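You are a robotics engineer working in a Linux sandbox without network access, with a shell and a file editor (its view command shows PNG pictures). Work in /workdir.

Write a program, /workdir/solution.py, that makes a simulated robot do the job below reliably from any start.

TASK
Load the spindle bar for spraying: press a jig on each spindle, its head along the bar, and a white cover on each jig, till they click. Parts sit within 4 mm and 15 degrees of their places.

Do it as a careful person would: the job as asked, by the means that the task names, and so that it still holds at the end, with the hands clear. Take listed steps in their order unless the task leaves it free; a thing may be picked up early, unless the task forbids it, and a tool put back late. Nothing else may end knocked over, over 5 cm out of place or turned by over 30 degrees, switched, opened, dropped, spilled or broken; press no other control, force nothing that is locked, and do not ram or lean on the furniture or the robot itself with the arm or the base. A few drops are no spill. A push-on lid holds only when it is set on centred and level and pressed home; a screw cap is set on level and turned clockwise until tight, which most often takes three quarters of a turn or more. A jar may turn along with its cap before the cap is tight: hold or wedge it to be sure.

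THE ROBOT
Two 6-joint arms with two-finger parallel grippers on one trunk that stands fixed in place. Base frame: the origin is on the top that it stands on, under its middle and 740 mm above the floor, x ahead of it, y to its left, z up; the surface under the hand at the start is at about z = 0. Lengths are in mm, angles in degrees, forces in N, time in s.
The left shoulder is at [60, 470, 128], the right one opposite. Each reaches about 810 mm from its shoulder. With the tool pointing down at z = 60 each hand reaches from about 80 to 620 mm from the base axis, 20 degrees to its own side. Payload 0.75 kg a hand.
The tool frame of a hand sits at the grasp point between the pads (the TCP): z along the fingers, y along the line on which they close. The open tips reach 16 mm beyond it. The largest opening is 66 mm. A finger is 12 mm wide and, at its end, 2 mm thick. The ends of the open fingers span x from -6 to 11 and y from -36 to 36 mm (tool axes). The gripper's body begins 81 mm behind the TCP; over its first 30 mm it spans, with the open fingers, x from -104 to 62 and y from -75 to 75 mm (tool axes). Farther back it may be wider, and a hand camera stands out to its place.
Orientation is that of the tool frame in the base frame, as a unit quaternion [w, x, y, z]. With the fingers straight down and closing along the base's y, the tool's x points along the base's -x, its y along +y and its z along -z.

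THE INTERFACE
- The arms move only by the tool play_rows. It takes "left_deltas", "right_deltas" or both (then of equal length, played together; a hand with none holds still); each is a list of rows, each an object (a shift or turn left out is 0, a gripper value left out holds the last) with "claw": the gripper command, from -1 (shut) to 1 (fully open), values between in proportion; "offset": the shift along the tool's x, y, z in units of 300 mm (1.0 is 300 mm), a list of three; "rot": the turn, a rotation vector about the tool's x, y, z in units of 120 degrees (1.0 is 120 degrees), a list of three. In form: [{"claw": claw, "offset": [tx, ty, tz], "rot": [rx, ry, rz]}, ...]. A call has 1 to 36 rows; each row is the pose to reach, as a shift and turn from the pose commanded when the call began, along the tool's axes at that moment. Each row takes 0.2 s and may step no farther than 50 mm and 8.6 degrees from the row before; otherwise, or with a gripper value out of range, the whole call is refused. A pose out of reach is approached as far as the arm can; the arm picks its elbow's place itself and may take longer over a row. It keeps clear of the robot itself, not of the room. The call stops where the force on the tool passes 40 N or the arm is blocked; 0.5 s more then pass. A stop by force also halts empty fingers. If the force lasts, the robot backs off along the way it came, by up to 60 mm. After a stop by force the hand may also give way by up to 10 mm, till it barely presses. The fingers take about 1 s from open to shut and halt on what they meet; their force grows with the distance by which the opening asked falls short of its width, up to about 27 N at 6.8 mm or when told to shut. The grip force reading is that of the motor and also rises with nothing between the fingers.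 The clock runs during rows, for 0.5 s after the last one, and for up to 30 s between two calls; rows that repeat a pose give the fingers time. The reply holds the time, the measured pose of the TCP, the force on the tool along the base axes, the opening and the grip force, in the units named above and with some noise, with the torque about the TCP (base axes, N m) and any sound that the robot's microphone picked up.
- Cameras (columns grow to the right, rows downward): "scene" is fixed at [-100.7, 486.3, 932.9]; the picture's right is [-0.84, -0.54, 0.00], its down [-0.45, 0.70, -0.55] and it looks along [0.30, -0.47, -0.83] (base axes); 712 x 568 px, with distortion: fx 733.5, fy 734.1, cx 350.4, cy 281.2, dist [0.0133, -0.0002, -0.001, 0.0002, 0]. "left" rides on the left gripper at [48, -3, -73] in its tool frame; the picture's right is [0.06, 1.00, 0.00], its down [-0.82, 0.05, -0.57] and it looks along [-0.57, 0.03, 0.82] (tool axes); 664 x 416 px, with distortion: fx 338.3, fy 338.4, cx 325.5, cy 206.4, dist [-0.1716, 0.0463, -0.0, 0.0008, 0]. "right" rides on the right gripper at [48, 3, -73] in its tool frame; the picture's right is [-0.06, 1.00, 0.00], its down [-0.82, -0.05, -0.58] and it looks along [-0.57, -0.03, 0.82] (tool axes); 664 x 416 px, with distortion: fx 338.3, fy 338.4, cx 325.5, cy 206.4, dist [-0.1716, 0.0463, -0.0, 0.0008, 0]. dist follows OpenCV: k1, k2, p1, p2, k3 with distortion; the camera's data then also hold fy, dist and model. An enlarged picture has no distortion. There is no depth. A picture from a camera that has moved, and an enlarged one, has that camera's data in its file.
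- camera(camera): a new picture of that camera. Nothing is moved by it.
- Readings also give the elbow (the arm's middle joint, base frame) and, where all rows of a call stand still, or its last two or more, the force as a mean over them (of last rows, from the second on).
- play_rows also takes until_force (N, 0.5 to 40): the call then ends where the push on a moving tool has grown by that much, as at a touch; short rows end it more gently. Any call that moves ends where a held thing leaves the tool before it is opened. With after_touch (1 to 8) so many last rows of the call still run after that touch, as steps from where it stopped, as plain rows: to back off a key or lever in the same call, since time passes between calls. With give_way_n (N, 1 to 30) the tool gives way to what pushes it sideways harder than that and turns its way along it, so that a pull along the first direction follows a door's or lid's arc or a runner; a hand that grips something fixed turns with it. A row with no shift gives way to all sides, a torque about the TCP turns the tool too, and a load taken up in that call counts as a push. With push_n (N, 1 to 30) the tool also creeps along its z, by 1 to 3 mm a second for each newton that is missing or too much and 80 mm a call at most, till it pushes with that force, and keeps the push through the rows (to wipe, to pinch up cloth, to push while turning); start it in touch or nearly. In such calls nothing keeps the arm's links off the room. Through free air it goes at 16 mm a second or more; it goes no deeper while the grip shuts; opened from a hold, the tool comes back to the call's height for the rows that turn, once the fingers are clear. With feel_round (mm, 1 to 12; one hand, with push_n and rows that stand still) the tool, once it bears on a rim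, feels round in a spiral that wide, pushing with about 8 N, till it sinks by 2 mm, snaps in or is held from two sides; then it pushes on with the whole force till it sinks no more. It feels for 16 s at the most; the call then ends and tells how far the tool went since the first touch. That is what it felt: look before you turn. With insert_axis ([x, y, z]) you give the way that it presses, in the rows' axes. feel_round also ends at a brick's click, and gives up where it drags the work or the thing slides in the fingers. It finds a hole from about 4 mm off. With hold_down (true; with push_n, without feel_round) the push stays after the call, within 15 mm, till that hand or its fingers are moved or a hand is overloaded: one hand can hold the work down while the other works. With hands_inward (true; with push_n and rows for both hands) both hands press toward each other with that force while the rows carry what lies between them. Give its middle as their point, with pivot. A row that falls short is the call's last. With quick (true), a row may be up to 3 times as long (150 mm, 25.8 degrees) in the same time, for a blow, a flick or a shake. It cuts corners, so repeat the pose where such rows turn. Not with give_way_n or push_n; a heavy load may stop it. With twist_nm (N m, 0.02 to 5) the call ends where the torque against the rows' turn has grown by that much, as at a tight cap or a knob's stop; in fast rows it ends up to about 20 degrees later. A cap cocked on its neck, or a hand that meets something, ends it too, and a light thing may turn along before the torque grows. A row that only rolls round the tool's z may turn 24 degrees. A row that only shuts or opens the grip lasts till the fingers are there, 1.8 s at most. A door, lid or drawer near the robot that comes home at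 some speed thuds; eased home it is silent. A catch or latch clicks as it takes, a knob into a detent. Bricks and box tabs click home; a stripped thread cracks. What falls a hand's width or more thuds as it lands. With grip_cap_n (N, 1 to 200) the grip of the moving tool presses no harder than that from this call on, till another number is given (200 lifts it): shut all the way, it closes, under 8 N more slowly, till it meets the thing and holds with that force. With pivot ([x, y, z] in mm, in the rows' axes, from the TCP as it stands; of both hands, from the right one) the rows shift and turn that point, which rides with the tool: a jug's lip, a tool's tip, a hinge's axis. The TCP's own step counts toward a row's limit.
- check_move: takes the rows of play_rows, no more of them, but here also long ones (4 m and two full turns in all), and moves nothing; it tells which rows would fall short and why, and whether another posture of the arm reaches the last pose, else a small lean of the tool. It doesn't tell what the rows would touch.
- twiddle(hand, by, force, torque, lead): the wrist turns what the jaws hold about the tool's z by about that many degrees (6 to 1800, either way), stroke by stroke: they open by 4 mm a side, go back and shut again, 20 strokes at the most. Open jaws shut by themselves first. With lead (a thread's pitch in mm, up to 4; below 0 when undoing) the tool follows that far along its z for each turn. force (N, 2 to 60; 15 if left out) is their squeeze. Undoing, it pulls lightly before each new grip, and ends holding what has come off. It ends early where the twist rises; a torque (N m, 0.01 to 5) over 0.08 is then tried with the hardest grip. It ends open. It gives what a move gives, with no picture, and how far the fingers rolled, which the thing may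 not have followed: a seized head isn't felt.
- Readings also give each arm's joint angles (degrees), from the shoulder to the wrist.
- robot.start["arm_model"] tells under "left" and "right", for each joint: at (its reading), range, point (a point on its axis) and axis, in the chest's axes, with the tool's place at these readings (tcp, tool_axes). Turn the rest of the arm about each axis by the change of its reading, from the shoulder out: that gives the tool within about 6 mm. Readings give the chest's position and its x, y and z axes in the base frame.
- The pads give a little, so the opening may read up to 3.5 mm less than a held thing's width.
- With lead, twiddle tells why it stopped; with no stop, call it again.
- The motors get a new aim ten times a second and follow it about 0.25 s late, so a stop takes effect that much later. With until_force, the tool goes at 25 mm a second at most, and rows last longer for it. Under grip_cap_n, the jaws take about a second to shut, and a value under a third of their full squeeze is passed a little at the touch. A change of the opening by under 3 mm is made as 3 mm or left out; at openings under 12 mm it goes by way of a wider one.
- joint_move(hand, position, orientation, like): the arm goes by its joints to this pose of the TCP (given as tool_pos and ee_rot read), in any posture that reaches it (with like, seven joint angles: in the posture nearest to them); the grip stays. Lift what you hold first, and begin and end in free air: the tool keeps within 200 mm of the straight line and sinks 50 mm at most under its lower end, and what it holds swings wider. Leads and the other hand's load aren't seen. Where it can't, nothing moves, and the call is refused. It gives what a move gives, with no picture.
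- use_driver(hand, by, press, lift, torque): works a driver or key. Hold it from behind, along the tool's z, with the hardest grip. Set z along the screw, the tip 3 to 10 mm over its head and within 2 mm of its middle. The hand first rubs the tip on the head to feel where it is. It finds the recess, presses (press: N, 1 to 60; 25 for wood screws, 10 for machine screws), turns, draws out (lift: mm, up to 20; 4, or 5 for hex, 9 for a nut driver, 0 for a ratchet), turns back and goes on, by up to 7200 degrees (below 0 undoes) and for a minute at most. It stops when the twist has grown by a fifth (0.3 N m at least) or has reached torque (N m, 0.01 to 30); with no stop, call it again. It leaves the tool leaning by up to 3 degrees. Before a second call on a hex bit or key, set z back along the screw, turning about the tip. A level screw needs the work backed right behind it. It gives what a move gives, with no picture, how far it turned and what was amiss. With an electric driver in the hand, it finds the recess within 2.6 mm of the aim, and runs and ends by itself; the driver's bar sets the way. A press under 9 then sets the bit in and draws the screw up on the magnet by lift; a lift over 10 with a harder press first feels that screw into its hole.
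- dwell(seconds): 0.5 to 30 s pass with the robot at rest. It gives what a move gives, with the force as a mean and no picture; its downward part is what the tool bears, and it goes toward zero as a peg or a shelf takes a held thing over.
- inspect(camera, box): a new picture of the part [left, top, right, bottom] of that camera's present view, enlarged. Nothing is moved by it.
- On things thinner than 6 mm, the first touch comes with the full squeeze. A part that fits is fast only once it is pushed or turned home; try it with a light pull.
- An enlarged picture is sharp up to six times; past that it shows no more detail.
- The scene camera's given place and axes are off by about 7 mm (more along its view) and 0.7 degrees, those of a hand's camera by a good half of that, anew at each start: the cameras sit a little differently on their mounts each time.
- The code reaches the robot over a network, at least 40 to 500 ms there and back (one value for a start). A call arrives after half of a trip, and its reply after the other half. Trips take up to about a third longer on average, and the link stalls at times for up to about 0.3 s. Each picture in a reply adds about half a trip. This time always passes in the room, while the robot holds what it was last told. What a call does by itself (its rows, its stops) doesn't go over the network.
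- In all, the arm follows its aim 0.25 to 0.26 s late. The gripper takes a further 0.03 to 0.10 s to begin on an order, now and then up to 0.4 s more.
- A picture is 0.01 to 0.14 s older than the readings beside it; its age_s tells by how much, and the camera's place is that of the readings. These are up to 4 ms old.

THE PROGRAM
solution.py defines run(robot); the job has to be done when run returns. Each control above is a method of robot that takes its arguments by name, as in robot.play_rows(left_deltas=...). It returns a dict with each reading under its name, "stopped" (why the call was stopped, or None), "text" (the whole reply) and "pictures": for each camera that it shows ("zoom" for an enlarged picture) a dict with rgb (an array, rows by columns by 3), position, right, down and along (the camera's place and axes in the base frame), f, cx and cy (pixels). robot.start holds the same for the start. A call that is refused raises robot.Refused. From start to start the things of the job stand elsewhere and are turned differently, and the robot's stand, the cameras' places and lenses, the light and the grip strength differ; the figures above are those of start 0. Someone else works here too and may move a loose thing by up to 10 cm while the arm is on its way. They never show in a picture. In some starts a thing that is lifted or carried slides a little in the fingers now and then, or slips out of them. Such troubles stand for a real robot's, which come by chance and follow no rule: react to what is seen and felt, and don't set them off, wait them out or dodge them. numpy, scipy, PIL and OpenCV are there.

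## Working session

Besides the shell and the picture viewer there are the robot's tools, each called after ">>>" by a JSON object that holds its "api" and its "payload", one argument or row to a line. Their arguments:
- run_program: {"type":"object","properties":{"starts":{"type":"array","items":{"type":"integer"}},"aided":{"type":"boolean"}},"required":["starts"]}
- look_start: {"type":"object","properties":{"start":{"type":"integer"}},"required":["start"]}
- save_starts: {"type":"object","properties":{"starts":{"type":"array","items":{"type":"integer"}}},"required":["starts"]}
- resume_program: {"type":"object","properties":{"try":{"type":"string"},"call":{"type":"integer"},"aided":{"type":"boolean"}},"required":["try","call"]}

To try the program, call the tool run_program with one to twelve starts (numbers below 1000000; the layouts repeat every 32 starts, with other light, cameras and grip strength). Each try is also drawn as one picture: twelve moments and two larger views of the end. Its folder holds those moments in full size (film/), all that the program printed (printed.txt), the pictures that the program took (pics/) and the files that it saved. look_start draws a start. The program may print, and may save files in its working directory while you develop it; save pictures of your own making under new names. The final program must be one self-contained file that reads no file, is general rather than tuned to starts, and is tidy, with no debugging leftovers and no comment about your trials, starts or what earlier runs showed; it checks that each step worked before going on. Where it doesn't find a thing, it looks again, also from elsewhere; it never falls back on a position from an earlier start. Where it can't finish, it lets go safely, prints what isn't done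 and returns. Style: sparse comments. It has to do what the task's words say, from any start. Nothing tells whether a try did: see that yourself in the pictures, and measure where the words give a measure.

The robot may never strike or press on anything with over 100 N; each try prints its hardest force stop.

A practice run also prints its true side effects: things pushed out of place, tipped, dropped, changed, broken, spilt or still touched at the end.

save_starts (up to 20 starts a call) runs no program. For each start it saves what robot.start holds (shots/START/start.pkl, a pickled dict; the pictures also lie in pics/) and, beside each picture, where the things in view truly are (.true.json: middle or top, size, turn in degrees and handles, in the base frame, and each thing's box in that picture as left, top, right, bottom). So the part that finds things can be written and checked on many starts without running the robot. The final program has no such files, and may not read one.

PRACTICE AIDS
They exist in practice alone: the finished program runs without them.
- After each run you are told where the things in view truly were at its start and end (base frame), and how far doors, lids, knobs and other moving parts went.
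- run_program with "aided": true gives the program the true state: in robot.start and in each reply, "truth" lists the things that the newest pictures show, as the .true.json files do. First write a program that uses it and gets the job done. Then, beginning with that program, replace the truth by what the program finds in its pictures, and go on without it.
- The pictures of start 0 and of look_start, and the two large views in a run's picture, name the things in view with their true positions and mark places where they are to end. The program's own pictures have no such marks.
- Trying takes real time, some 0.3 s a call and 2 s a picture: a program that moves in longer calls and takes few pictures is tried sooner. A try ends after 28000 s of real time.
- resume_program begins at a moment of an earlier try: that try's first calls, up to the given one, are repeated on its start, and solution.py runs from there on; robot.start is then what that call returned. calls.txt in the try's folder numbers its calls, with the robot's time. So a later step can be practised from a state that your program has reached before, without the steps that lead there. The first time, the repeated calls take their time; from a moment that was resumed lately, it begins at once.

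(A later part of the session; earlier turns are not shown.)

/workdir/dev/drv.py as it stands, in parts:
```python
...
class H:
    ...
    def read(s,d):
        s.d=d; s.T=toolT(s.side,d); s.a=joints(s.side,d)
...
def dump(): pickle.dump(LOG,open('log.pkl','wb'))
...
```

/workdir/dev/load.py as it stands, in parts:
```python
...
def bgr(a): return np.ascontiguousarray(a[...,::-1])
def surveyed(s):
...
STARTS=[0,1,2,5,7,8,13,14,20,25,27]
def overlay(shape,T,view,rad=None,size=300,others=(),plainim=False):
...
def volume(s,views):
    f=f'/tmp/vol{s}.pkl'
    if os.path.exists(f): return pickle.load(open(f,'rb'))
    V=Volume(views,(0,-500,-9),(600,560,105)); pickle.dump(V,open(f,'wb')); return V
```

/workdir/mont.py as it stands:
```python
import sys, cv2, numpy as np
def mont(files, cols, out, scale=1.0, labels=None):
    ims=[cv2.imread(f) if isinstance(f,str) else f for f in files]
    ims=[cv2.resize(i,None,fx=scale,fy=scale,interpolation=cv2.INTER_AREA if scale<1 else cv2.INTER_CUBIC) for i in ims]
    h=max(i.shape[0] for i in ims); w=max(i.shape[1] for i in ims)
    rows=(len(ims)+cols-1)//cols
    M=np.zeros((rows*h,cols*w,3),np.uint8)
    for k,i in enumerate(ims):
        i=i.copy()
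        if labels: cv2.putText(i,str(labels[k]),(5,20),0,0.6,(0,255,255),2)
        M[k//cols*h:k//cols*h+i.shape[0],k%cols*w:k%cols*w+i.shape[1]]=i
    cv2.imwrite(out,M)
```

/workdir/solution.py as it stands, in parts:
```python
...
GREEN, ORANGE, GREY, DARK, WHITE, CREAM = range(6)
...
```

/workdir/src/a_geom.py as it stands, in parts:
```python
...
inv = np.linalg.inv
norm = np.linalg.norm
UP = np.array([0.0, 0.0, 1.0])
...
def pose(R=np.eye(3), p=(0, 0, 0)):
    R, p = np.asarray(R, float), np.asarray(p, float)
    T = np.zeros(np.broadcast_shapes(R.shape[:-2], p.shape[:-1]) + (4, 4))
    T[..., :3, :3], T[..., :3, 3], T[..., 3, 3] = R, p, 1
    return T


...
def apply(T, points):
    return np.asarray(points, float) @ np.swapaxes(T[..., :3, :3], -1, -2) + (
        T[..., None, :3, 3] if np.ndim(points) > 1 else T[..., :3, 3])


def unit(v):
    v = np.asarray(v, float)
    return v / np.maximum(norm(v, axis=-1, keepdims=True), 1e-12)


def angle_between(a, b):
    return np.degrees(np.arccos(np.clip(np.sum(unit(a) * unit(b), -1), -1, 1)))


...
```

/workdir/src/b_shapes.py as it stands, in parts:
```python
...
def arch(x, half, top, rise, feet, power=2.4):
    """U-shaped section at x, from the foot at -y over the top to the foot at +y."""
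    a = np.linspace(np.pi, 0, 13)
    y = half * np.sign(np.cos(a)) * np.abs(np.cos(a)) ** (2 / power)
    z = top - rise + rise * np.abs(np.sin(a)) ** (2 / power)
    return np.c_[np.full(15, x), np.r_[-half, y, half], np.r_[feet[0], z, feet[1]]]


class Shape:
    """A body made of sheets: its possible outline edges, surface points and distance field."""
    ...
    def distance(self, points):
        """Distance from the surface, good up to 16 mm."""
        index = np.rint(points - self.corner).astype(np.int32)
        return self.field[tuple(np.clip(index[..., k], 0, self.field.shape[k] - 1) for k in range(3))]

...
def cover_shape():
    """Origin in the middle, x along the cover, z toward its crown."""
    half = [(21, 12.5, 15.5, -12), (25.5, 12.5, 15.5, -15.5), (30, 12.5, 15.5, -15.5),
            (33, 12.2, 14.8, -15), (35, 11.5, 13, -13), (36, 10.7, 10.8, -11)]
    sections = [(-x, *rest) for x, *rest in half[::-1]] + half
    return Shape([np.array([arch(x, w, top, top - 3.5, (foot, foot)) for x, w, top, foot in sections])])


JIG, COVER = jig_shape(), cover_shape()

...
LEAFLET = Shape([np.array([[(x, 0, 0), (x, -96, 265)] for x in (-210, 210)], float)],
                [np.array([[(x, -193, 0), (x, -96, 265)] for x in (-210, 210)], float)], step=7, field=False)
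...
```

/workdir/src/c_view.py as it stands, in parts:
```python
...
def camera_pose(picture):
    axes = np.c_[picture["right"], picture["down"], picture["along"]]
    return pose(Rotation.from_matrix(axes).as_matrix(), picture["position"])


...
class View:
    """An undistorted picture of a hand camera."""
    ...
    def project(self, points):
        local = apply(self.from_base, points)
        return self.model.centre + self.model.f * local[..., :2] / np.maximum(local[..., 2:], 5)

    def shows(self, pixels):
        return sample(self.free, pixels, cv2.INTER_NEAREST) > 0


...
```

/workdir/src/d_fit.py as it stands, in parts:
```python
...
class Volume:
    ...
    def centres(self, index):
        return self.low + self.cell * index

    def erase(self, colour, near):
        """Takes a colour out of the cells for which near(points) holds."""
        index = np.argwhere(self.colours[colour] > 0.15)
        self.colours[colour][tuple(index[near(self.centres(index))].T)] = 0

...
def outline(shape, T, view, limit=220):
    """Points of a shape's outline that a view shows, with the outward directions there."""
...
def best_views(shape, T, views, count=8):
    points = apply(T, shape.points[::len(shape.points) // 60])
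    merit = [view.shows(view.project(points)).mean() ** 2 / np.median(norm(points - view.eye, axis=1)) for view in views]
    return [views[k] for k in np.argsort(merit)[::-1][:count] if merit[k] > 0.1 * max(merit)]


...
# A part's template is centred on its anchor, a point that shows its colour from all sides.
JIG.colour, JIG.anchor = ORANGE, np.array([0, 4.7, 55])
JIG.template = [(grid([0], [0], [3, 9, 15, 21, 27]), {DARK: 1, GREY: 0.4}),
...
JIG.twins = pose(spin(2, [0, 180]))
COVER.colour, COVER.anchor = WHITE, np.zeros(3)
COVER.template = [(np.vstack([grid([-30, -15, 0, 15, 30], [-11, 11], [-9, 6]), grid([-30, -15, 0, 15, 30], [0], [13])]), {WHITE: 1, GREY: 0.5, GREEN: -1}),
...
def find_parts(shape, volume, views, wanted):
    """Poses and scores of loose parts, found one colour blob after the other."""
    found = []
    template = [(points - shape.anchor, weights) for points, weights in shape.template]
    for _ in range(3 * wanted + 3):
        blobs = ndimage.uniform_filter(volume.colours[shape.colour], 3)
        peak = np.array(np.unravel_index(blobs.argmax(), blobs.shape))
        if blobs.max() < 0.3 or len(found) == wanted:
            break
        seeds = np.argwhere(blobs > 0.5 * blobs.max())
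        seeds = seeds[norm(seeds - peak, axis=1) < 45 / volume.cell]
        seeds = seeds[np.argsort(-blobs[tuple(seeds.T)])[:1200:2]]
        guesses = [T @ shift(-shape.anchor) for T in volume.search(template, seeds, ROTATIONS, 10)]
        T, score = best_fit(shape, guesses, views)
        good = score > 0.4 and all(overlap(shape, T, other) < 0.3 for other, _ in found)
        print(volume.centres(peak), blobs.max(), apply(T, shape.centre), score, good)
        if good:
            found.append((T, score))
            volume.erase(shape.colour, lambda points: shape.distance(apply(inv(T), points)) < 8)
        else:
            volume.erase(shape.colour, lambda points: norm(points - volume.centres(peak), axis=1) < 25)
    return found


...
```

```bash
cd /workdir && cat > t.py <<'EOF'
exec(open('dev/load.py').read())
res=pickle.load(open('/tmp/fix.pkl','rb')); parts={}
_p=print
for s in [int(a) for a in sys.argv[1:]] or STARTS:
    models,views,truth=surveyed(s); V=volume(s,views); t=time.time(); F={k:v[0] for k,v in res[s].items()}
    def inleaf(p,m=4):
        l=apply(inv(F['leaf']),p); return (np.abs(l[:,0])<212+0.5*np.maximum(0,-l[:,1]))&(l[:,1]<m-l[:,2]*0.36)
    def inrack(p):
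        l=apply(inv(F['rack']),p); return (np.abs(l[:,0])<np.where(l[:,2]<15,158,139))&(np.abs(l[:,1])<24)&(l[:,2]<48)
    V.erase(WHITE,inleaf); V.erase(ORANGE,inleaf); V.erase(WHITE,inrack)
    L=[]; print=lambda *a: L.append(a)
    J=find_parts(JIG,V,views,6); t1=time.time(); C=find_parts(COVER,V,views,6); print=_p
    print('==',s,'%.1f %.1f'%(t1-t,time.time()-t1),[ (a[0].tolist(),round(float(a[1]),2),round(a[3],2)) for a in L if not a[4]])
    for name,sh,P in (('jig',JIG,J),('cover',COVER,C)):
        out=[]
        for o in truth:
            if name not in o['name']: continue
            if not P: continue
            d=[norm(apply(T,sh.centre)-o['centre']) for T,_ in P]; T,sc=P[np.argmin(d)]
            out.append('%.0f/%+.0f/%.2f'%(min(d),angle_between(T[:3,2],UP)-o['tilt'],sc))
        print(name,len(P),*out)
    parts[s]=(J,C)
pickle.dump(parts,open('/tmp/parts.pkl','wb'))
EOF
python t.py
```

```text
== 0 6.1 9.3 [([504.0, -20.0, 54.0], 0.98, 0.28), ([501.0, 31.0, 54.0], 0.98, 0.25), ([504.0, -50.0, 51.0], 0.98, 0.27)]
jig 6 1/-1/0.68 2/+0/0.62 2/-0/0.73 2/-0/0.64 3/-0/0.65 2/+0/0.67
cover 6 2/-4/0.75 2/-1/0.78 1/-3/0.74 2/-2/0.76 2/-0/0.69 2/+0/0.61
== 1 5.1 10.2 [([504.0, -101.0, 54.0], 0.98, 0.26), ([501.0, -131.0, 48.0], 0.98, 0.27), ([504.0, -26.0, 42.0], 0.98, 0.27), ([507.0, 112.0, 48.0], 0.98, 0.27), ([507.0, 139.0, 36.0], 0.97, 0.29), ([516.0, 163.0, 54.0], 0.97, 0.31), ([324.0, -170.0, 18.0], 0.96, 0.68)]
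jig 6 7/+0/0.63 7/+1/0.52 7/+0/0.63 5/+2/0.66 6/+0/0.67 5/-0/0.65
cover 6 6/-1/0.80 4/+1/0.69 4/-2/0.81 5/+0/0.78 5/-4/0.81 4/+2/0.67
== 2 4.3 8.3 [([324.0, -191.0, 24.0], 0.98, 0.3), ([279.0, 22.0, 15.0], 0.98, 0.78), ([498.0, 7.0, 54.0], 0.97, 0.32), ([501.0, -23.0, 57.0], 0.97, 0.32), ([282.0, -203.0, 21.0], 0.97, 0.32)]
jig 6 7/+0/0.67 6/-1/0.62 8/-1/0.71 7/+0/0.63 5/+0/0.66 7/+0/0.70
cover 6 6/-6/0.77 7/-5/0.75 7/-5/0.78 11/+2/0.61 10/-2/0.75 10/+1/0.63
== 5 5.7 11.3 [([318.0, 175.0, 27.0], 0.9, 0.68), ([474.0, 79.0, 51.0], 0.97, 0.26), ([474.0, 109.0, 42.0], 0.96, 0.26), ([336.0, -161.0, 18.0], 0.96, 0.77), ([315.0, -14.0, 18.0], 0.96, 0.76), ([480.0, -47.0, 105.0], 0.96, 0.22), ([468.0, 49.0, 48.0], 0.95, 0.26), ([459.0, -80.0, 60.0], 0.95, 0.28)]
jig 6 5/+1/0.68 5/+0/0.63 6/-0/0.63 5/-1/0.57 5/-1/0.62 5/+0/0.64
cover 6 5/-1/0.76 4/-6/0.79 4/-2/0.78 4/-3/0.73 5/-1/0.77 4/-6/0.79
== 7 4.9 16.7 [([480.0, 4.0, 39.0], 0.99, 0.37), ([486.0, 55.0, 45.0], 0.99, 0.35), ([486.0, -68.0, 51.0], 0.98, 0.31), ([489.0, 112.0, 51.0], 0.98, 0.24), ([504.0, -110.0, 105.0], 0.98, 0.23), ([480.0, -116.0, 57.0], 0.98, 0.33), ([483.0, -143.0, 45.0], 0.98, 0.34), ([375.0, 10.0, 15.0], 0.98, 0.23), ([480.0, -188.0, 39.0], 0.98, 0.25), ([483.0, 85.0, 36.0], 0.98, 0.23), ([480.0, -38.0, 33.0], 0.97, 0.32), ([483.0, -215.0, 54.0], 0.97, 0.23), ([222.0, 205.0, 15.0], 0.97, 0.74), ([480.0, -242.0, 39.0], 0.97, 0.2), ([504.0, -50.0, 96.0], 0.97, 0.22), ([507.0, -80.0, 105.0], 0.97, 0.27)]
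jig 6 3/-0/0.58 2/-0/0.59 2/+0/0.54 3/-1/0.63 3/-0/0.57 2/-1/0.63
cover 5 2/-1/0.73 163/-6/0.74 4/-10/0.75 3/-6/0.74 2/-1/0.70 2/-7/0.75
== 8 4.8 5.1 []
jig 6 3/-0/0.63 2/-0/0.65 1/-0/0.59 2/-0/0.64 2/+0/0.64 3/-0/0.65
cover 6 1/-6/0.80 2/-0/0.79 2/-1/0.78 1/-4/0.77 1/-5/0.82 2/-2/0.80
== 13 5.3 15.7 [([519.0, 7.0, 57.0], 0.99, 0.33), ([513.0, 34.0, 42.0], 0.99, 0.33), ([519.0, -23.0, 57.0], 0.98, 0.29), ([519.0, -50.0, 45.0], 0.98, 0.28), ([507.0, 145.0, 48.0], 0.98, 0.26), ([525.0, -77.0, 57.0], 0.98, 0.32), ([507.0, 193.0, 57.0], 0.98, 0.35), ([507.0, 103.0, 45.0], 0.97, 0.39), ([546.0, -104.0, 105.0], 0.97, 0.24)]
jig 6 7/-2/0.68 5/-0/0.69 6/+0/0.73 4/+1/0.64 6/+0/0.68 6/-0/0.61
cover 6 6/-2/0.72 5/-1/0.72 6/-3/0.75 5/-3/0.80 7/-1/0.73 6/+20/0.57
== 14 7.3 17.0 [([9.0, -167.0, 93.0], 0.83, 0.32), ([6.0, -119.0, 105.0], 0.83, 0.37), ([471.0, -5.0, 51.0], 0.99, 0.18), ([471.0, 25.0, 54.0], 0.99, 0.26), ([471.0, 55.0, 45.0], 0.98, 0.28), ([471.0, -59.0, 54.0], 0.98, 0.29), ([474.0, 175.0, 45.0], 0.98, 0.26), ([477.0, 208.0, 51.0], 0.98, 0.27), ([165.0, 4.0, 12.0], 0.97, 0.72), ([477.0, 238.0, 48.0], 0.97, 0.29), ([75.0, -227.0, 12.0], 0.96, 0.75), ([471.0, 130.0, 39.0], 0.96, 0.34), ([327.0, 49.0, 12.0], 0.96, 0.27)]
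jig 6 3/-1/0.66 3/-0/0.62 2/-1/0.56 3/+3/0.61 2/-0/0.62 2/+0/0.59
cover 6 2/-4/0.73 2/-3/0.74 2/-5/0.76 2/-4/0.75 2/+0/0.72 2/-5/0.85
== 20 6.0 12.6 [([498.0, 13.0, 54.0], 0.98, 0.29), ([495.0, -71.0, 48.0], 0.98, 0.31), ([495.0, -101.0, 51.0], 0.98, 0.26), ([498.0, -17.0, 54.0], 0.98, 0.25), ([498.0, 208.0, 48.0], 0.97, 0.33), ([201.0, -80.0, 12.0], 0.97, 0.78)]
jig 6 8/-1/0.71 7/+0/0.70 7/-0/0.71 8/-1/0.66 7/+0/0.64 5/+1/0.66
cover 6 6/-1/0.79 6/-2/0.78 6/-5/0.81 8/-1/0.81 8/-1/0.78 9/+25/0.54
== 25 6.7 10.9 [([504.0, -32.0, 57.0], 0.98, 0.29), ([378.0, -176.0, 15.0], 0.98, 0.74), ([516.0, -119.0, 54.0], 0.97, 0.29), ([507.0, 1.0, 57.0], 0.97, 0.27)]
jig 6 7/-1/0.60 11/-1/0.42 6/-1/0.55 10/-0/0.58 5/-0/0.59 10/+0/0.58
cover 6 5/-4/0.73 5/-5/0.70 3/-6/0.81 5/+17/0.50 7/-5/0.73 5/-2/0.70
== 27 6.2 7.6 [([384.0, -110.0, 12.0], 0.98, 0.35)]
jig 6 6/-0/0.68 7/+0/0.68 4/-0/0.65 5/-1/0.66 7/+0/0.69 4/-0/0.64
cover 6 3/-3/0.77 7/-5/0.79 3/-1/0.75 5/-4/0.81 4/+2/0.66 7/-5/0.85
```

```bash
cd /workdir && cat >> dev/load.py <<'EOF'
import types
def zoomviews(path='/workdir/runs/006_start2',s=2):
    models,_,truth=surveyed(s); out={}
    L=[e for e in pickle.load(open(path+'/log.pkl','rb')) if e[0]=='pic']
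    for k,e in enumerate(L):
        if e[2] is None: 
            base=View(e[3],models[e[1]],66.); continue
        p=e[3]; v=View.__new__(View); v.rgb=p['rgb']
        v.pose=base.pose@inv(camera_pose(L[k-1][3]))@camera_pose(p); v.eye=v.pose[:3,3]; v.from_base=inv(v.pose)
        v.model=types.SimpleNamespace(f=p['f']*base.model.f/base.model.given_f,centre=np.array([p['cx'],p['cy']]))
        yy,xx=np.mgrid[:v.rgb.shape[0],:v.rgb.shape[1]]
        P=apply(v.pose,np.c_[(np.c_[xx.ravel(),yy.ravel()]-v.model.centre)/v.model.f*100,np.full(xx.size,100)])
        v.free=base.shows(base.project(P)).reshape(xx.shape).astype(np.uint8); out[k]=v
    return out
EOF
cat > t.py <<'EOF'
exec(open('dev/load.py').read())
Z=zoomviews(); print(list(Z)); parts=pickle.load(open('/tmp/parts.pkl','rb'))
for sh,P,ks,o in ((JIG,parts[2][0],range(13,36,2),'a'),(COVER,parts[2][1],range(51,68,2),'b')):
    vs=[Z[k] for k in ks]
    T=min((T for T,_ in P),key=lambda T:sum(norm(v.project(apply(T,sh.centre))-v.model.centre) for v in vs))
    T,sc=fit(sh,T,vs); print(T,sc); np.save(f'/tmp/T{o}.npy',T)
    ims=[overlay(sh,fit(sh,T,[v],(.3,.3,.3,1,1,1),(2,1.5))[0],v,size=480,rad=sh.radius*.95) for v in vs]
    mont(ims,4,f'v/{o}.png')
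EOF
python t.py
```

```text
[13, 15, 17, 19, 21, 23, 25, 27, 29, 31, 33, 35, 37, 39, 41, 43, 45, 47, 49, 51, 53, 55, 57, 59, 61, 63, 65, 67, 69, 71, 73, 75, 77, 79, 81]
[[ -0.09  -0.16   0.98 380.66]
 [ -1.     0.03  -0.09 203.24]
 [ -0.01  -0.99  -0.16  40.06]
 [  0.     0.     0.     1.  ]] 0.6691077824396364
[[  -0.06   -1.     -0.07  283.13]
 [   1.     -0.06   -0.01 -198.99]
 [   0.     -0.07    1.     20.29]
 [   0.      0.      0.      1.  ]] 0.557719853247093
```

View /workdir/v/a.png

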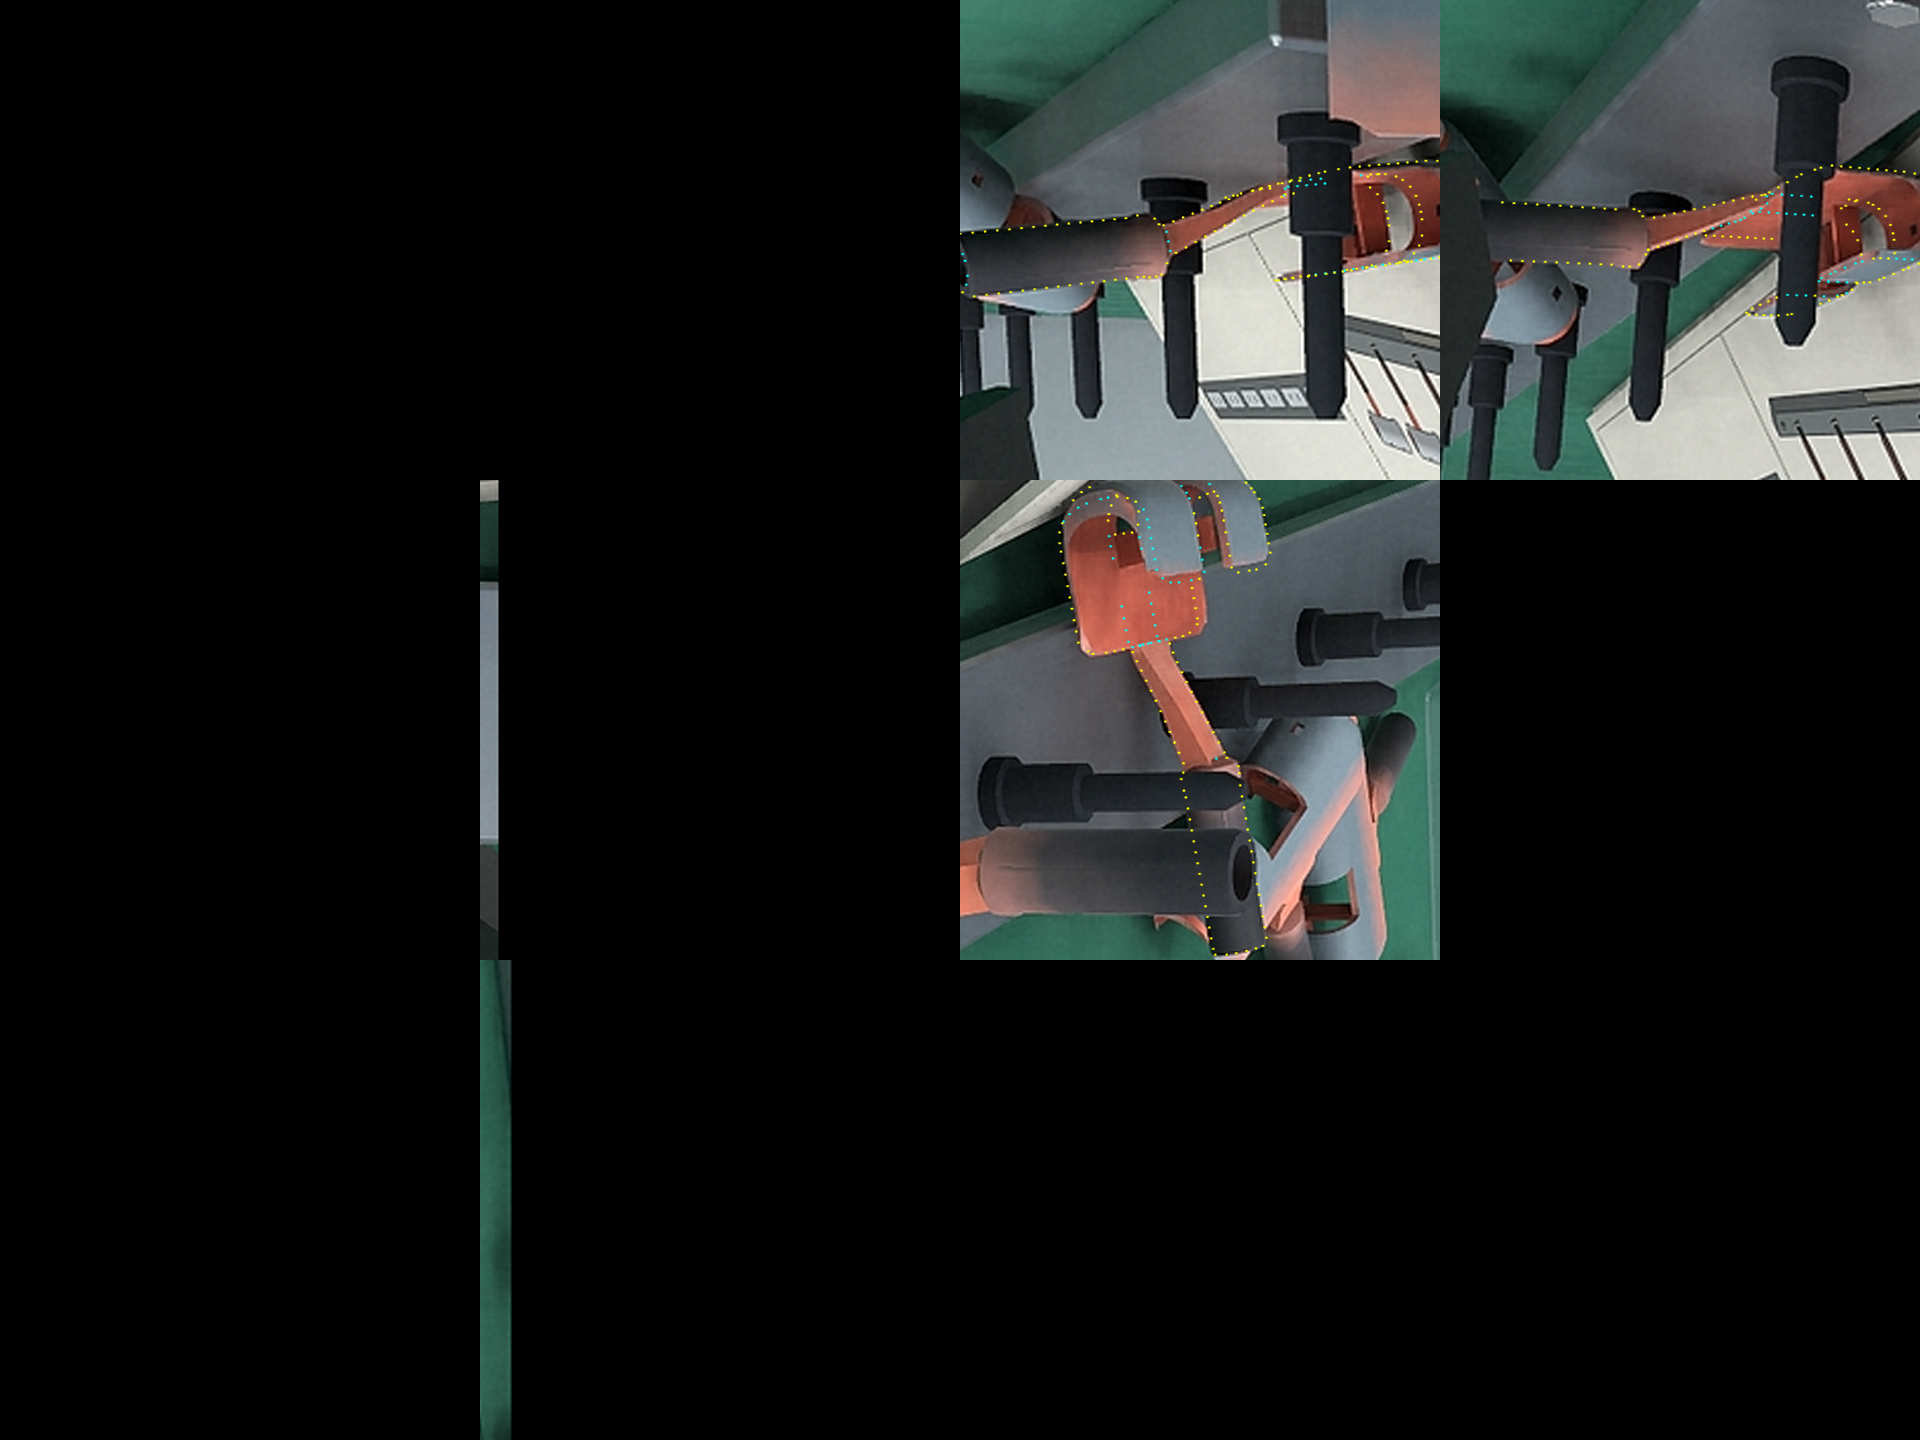

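View /workdir/v/b.png

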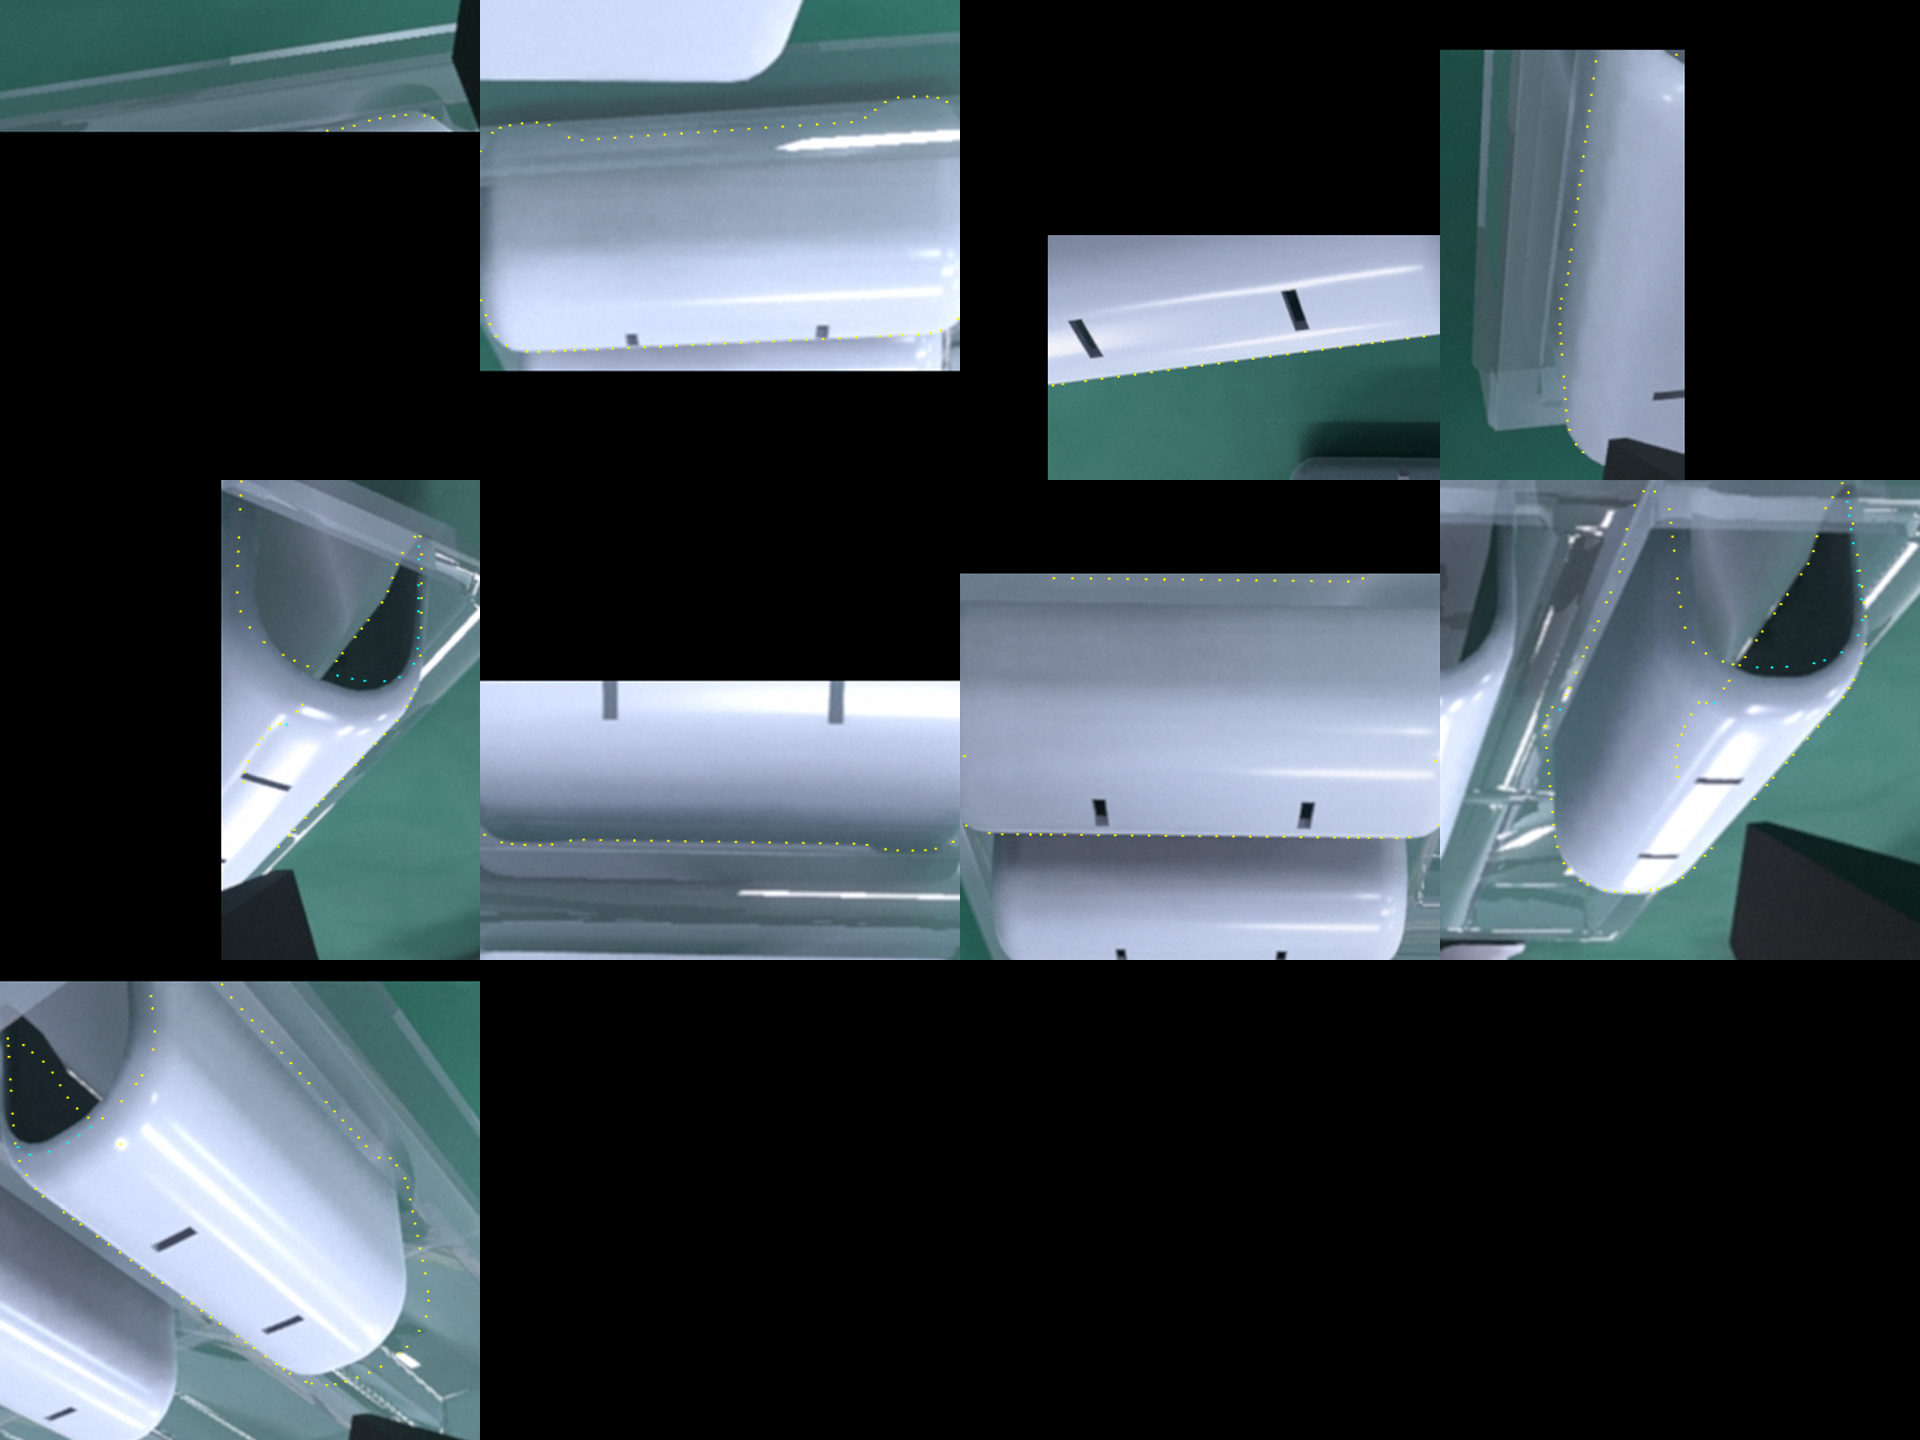

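```bash
cd /workdir && cat > exp/shapefit.py <<'EOF'
exec(open('dev/load.py').read())
parts=pickle.load(open('/tmp/parts.pkl','rb')); inst=[]
for s in [0,1,5,14,20,27]:
    models,views,truth=surveyed(s)
    for T,sc in parts[s][1]:
        if sc>.72 and abs(T[2,2])<.2:
            z=unit(T[:3,2]*[1,1,0]); y=UP*np.sign(T[2,1]); inst.append([pose(np.c_[np.cross(y,z),y,z],T[:3,3]),best_views(COVER,T,views,8)])
inst=inst[::2]; print(len(inst))
def arch2(x,half,top,rise,foot,power,flare):
    a=arch(x,half,top,rise,(foot,foot),power); a[0,1]-=flare; a[-1,1]+=flare; return a
P=dict(w=12.3,top=15.5,sh=3.5,power=2.4,flare=0.2,mid=-12,ear=-15.5,x0=21,x1=25.5,x2=30,L=36,w3=.3,w4=1,w5=1.8,t3=.7,t4=2.5,t5=4.7,f3=.5,f4=2.5,f5=4.5)
def make(p):
    p=types.SimpleNamespace(**p)
    half=[(p.x0,p.w,p.top,p.mid),(p.x1,p.w,p.top,p.ear),(p.x2,p.w,p.top,p.ear),(p.L-3,p.w-p.w3,p.top-p.t3,p.ear+p.f3),(p.L-1,p.w-p.w4,p.top-p.t4,p.ear+p.f4),(p.L,p.w-p.w5,p.top-p.t5,p.ear+p.f5)]
    sec=[(-x,*r) for x,*r in half[::-1]]+half
    return Shape([np.array([arch2(x,w,top,top-p.sh,foot,p.power,p.flare) for x,w,top,foot in sec])])
def ev(p,upd=False):
    sh=make(p); S=[]
    for i in inst:
        T,sc=fit(sh,i[0],i[1],(.2,3,.2,3,3,3),(2.5,)); S.append(sc)
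        if upd:
            z=unit(T[:3,2]*[1,1,0]); y=UP*np.sign(T[2,1]); i[0]=pose(np.c_[np.cross(y,z),y,z],T[:3,3])
    return np.mean(S)
for it in range(3):
    ev(P,True); b=ev(P)
    for k in P:
        if k=='top': continue
        d={'power':.3,'sh':1.5,'x0':1.5,'x1':1.5,'x2':1.2}.get(k,.5)
        lo,hi=(ev({**P,k:P[k]+sg*d}) for sg in (-1,1))
        c=2*b-lo-hi; st=np.clip(.5*(hi-lo)/c if c>1e-4 else np.sign(hi-lo)*(abs(hi-lo)>1e-3),-1.5,1.5)
        P[k]=round(float(P[k]+st*d),2); b=ev(P)
    print(round(b,3),P,flush=True)
sh=make(P); print([round(float(angle_between(fit(sh,*i)[0][:3,2],UP)),1) for i in inst])
EOF
time python exp/shapefit.py
```

```text
15
0.844 {'w': 12.27, 'top': 15.5, 'sh': 5.75, 'power': 2.85, 'flare': -0.44, 'mid': -12.75, 'ear': -15.81, 'x0': 19.5, 'x1': 26.36, 'x2': 30.25, 'L': 36.04, 'w3': 1.05, 'w4': 1.42, 'w5': 2.17, 't3': 0.16, 't4': 2.5, 't5': 4.7, 'f3': 0.55, 'f4': 2.31, 'f5': 4.51}
0.859 {'w': 12.14, 'top': 15.5, 'sh': 3.9, 'power': 3.01, 'flare': -0.22, 'mid': -13.12, 'ear': -15.91, 'x0': 19.49, 'x1': 26.61, 'x2': 29.14, 'L': 36.12, 'w3': 1.47, 'w4': 1.82, 'w5': 2.28, 't3': 0.16, 't4': 2.57, 't5': 4.72, 'f3': 0.43, 'f4': 2.42, 'f5': 4.66}
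0.863 {'w': 12.06, 'top': 15.5, 'sh': 3.01, 'power': 3.0, 'flare': -0.13, 'mid': -13.24, 'ear': -16.06, 'x0': 19.4, 'x1': 26.56, 'x2': 28.41, 'L': 36.2, 'w3': 1.24, 'w4': 1.7, 'w5': 2.27, 't3': 0.3, 't4': 3.32, 't5': 4.72, 'f3': 0.44, 'f4': 2.48, 'f5': 4.8}
[89.7, 88.4, 89.8, 88.4, 89.4, 90.0, 88.7, 88.4, 89.0, 89.1, 89.8, 89.7, 89.8, 90.2, 88.9]
real	0m44.827s
user	0m45.233s
sys	0m0.387s
```

```bash
cd /workdir && python - <<'EOF'
s=open('src/b_shapes.py').read()
a=s.index("    half = [(21, 12.5"); b=s.index("JIG, COVER = ")
s=s[:a]+'''    half = [(19.5, 12.1, 15.5, -13), (26.5, 12.1, 15.5, -15.8), (29, 12.1, 15.5, -15.8),
            (33.1, 11.1, 15.2, -15.4), (35.1, 10.5, 12.5, -13.4), (36.1, 9.9, 10.8, -11.1)]
    sections = [(-x, *rest) for x, *rest in half[::-1]] + half
    return Shape([np.array([arch(x, w, top, top - 3.3, (foot, foot), 3.0) for x, w, top, foot in sections])])


'''+s[b:]
open('src/b_shapes.py','w').write(s)
s=open('src/d_fit.py').read()
s=s.replace("        print(volume.centres(peak), blobs.max(), apply(T, shape.centre), score, good)\n","")
s=s.replace("volume.erase(shape.colour, lambda points: shape.distance(apply(inv(T), points)) < 8)","volume.erase(shape.colour, lambda points: shape.distance(apply(inv(T), points)) < shape.halo)")
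s=s.replace("JIG.colour, JIG.anchor = ORANGE, np.array([0, 4.7, 55])","JIG.colour, JIG.anchor, JIG.halo = ORANGE, np.array([0, 4.7, 55]), 8")
s=s.replace("COVER.colour, COVER.anchor = WHITE, np.zeros(3)","COVER.colour, COVER.anchor, COVER.halo = WHITE, np.zeros(3), 13")
open('src/d_fit.py','w').write(s)
EOF
cat > t.py <<'EOF'
exec(open('dev/load.py').read())
ims=[]
models,views,truth=surveyed(0)
for k in (2,3,17,21):
    v=views[k]; im=bgr(v.rgb).copy()
    for z in (0,50,100,200,300,400):
        for r in (45,):
            a=np.radians(np.arange(0,360,10)); 
            for p in v.project(np.c_[r*np.cos(a),r*np.sin(a),0*a+z]): cv2.circle(im,(int(p[0]),int(p[1])),1,(0,255,255),-1)
    for sy in (470,-470):
      for z,r in ((0,100),(20,100),(80,70)):
        for p in v.project(np.c_[60+r*np.cos(a),sy+r*np.sin(a),0*a+z]): cv2.circle(im,(int(p[0]),int(p[1])),1,(255,255,0),-1)
    ims.append(im)
res=pickle.load(open('/tmp/fix.pkl','rb'))
models,views,truth=surveyed(7)
T=res[7]['leaf'][0]
for v in (views[19],views[8]):
    im=bgr(v.rgb).copy()
    for p in v.project(outline(LEAFLET,T,v)[0]): cv2.circle(im,(int(p[0]),int(p[1])),1,(0,0,255),-1)
    ims.append(im)
mont(ims,2,'v/a.png')
EOF
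python t.py
```

```text
(no output)
```

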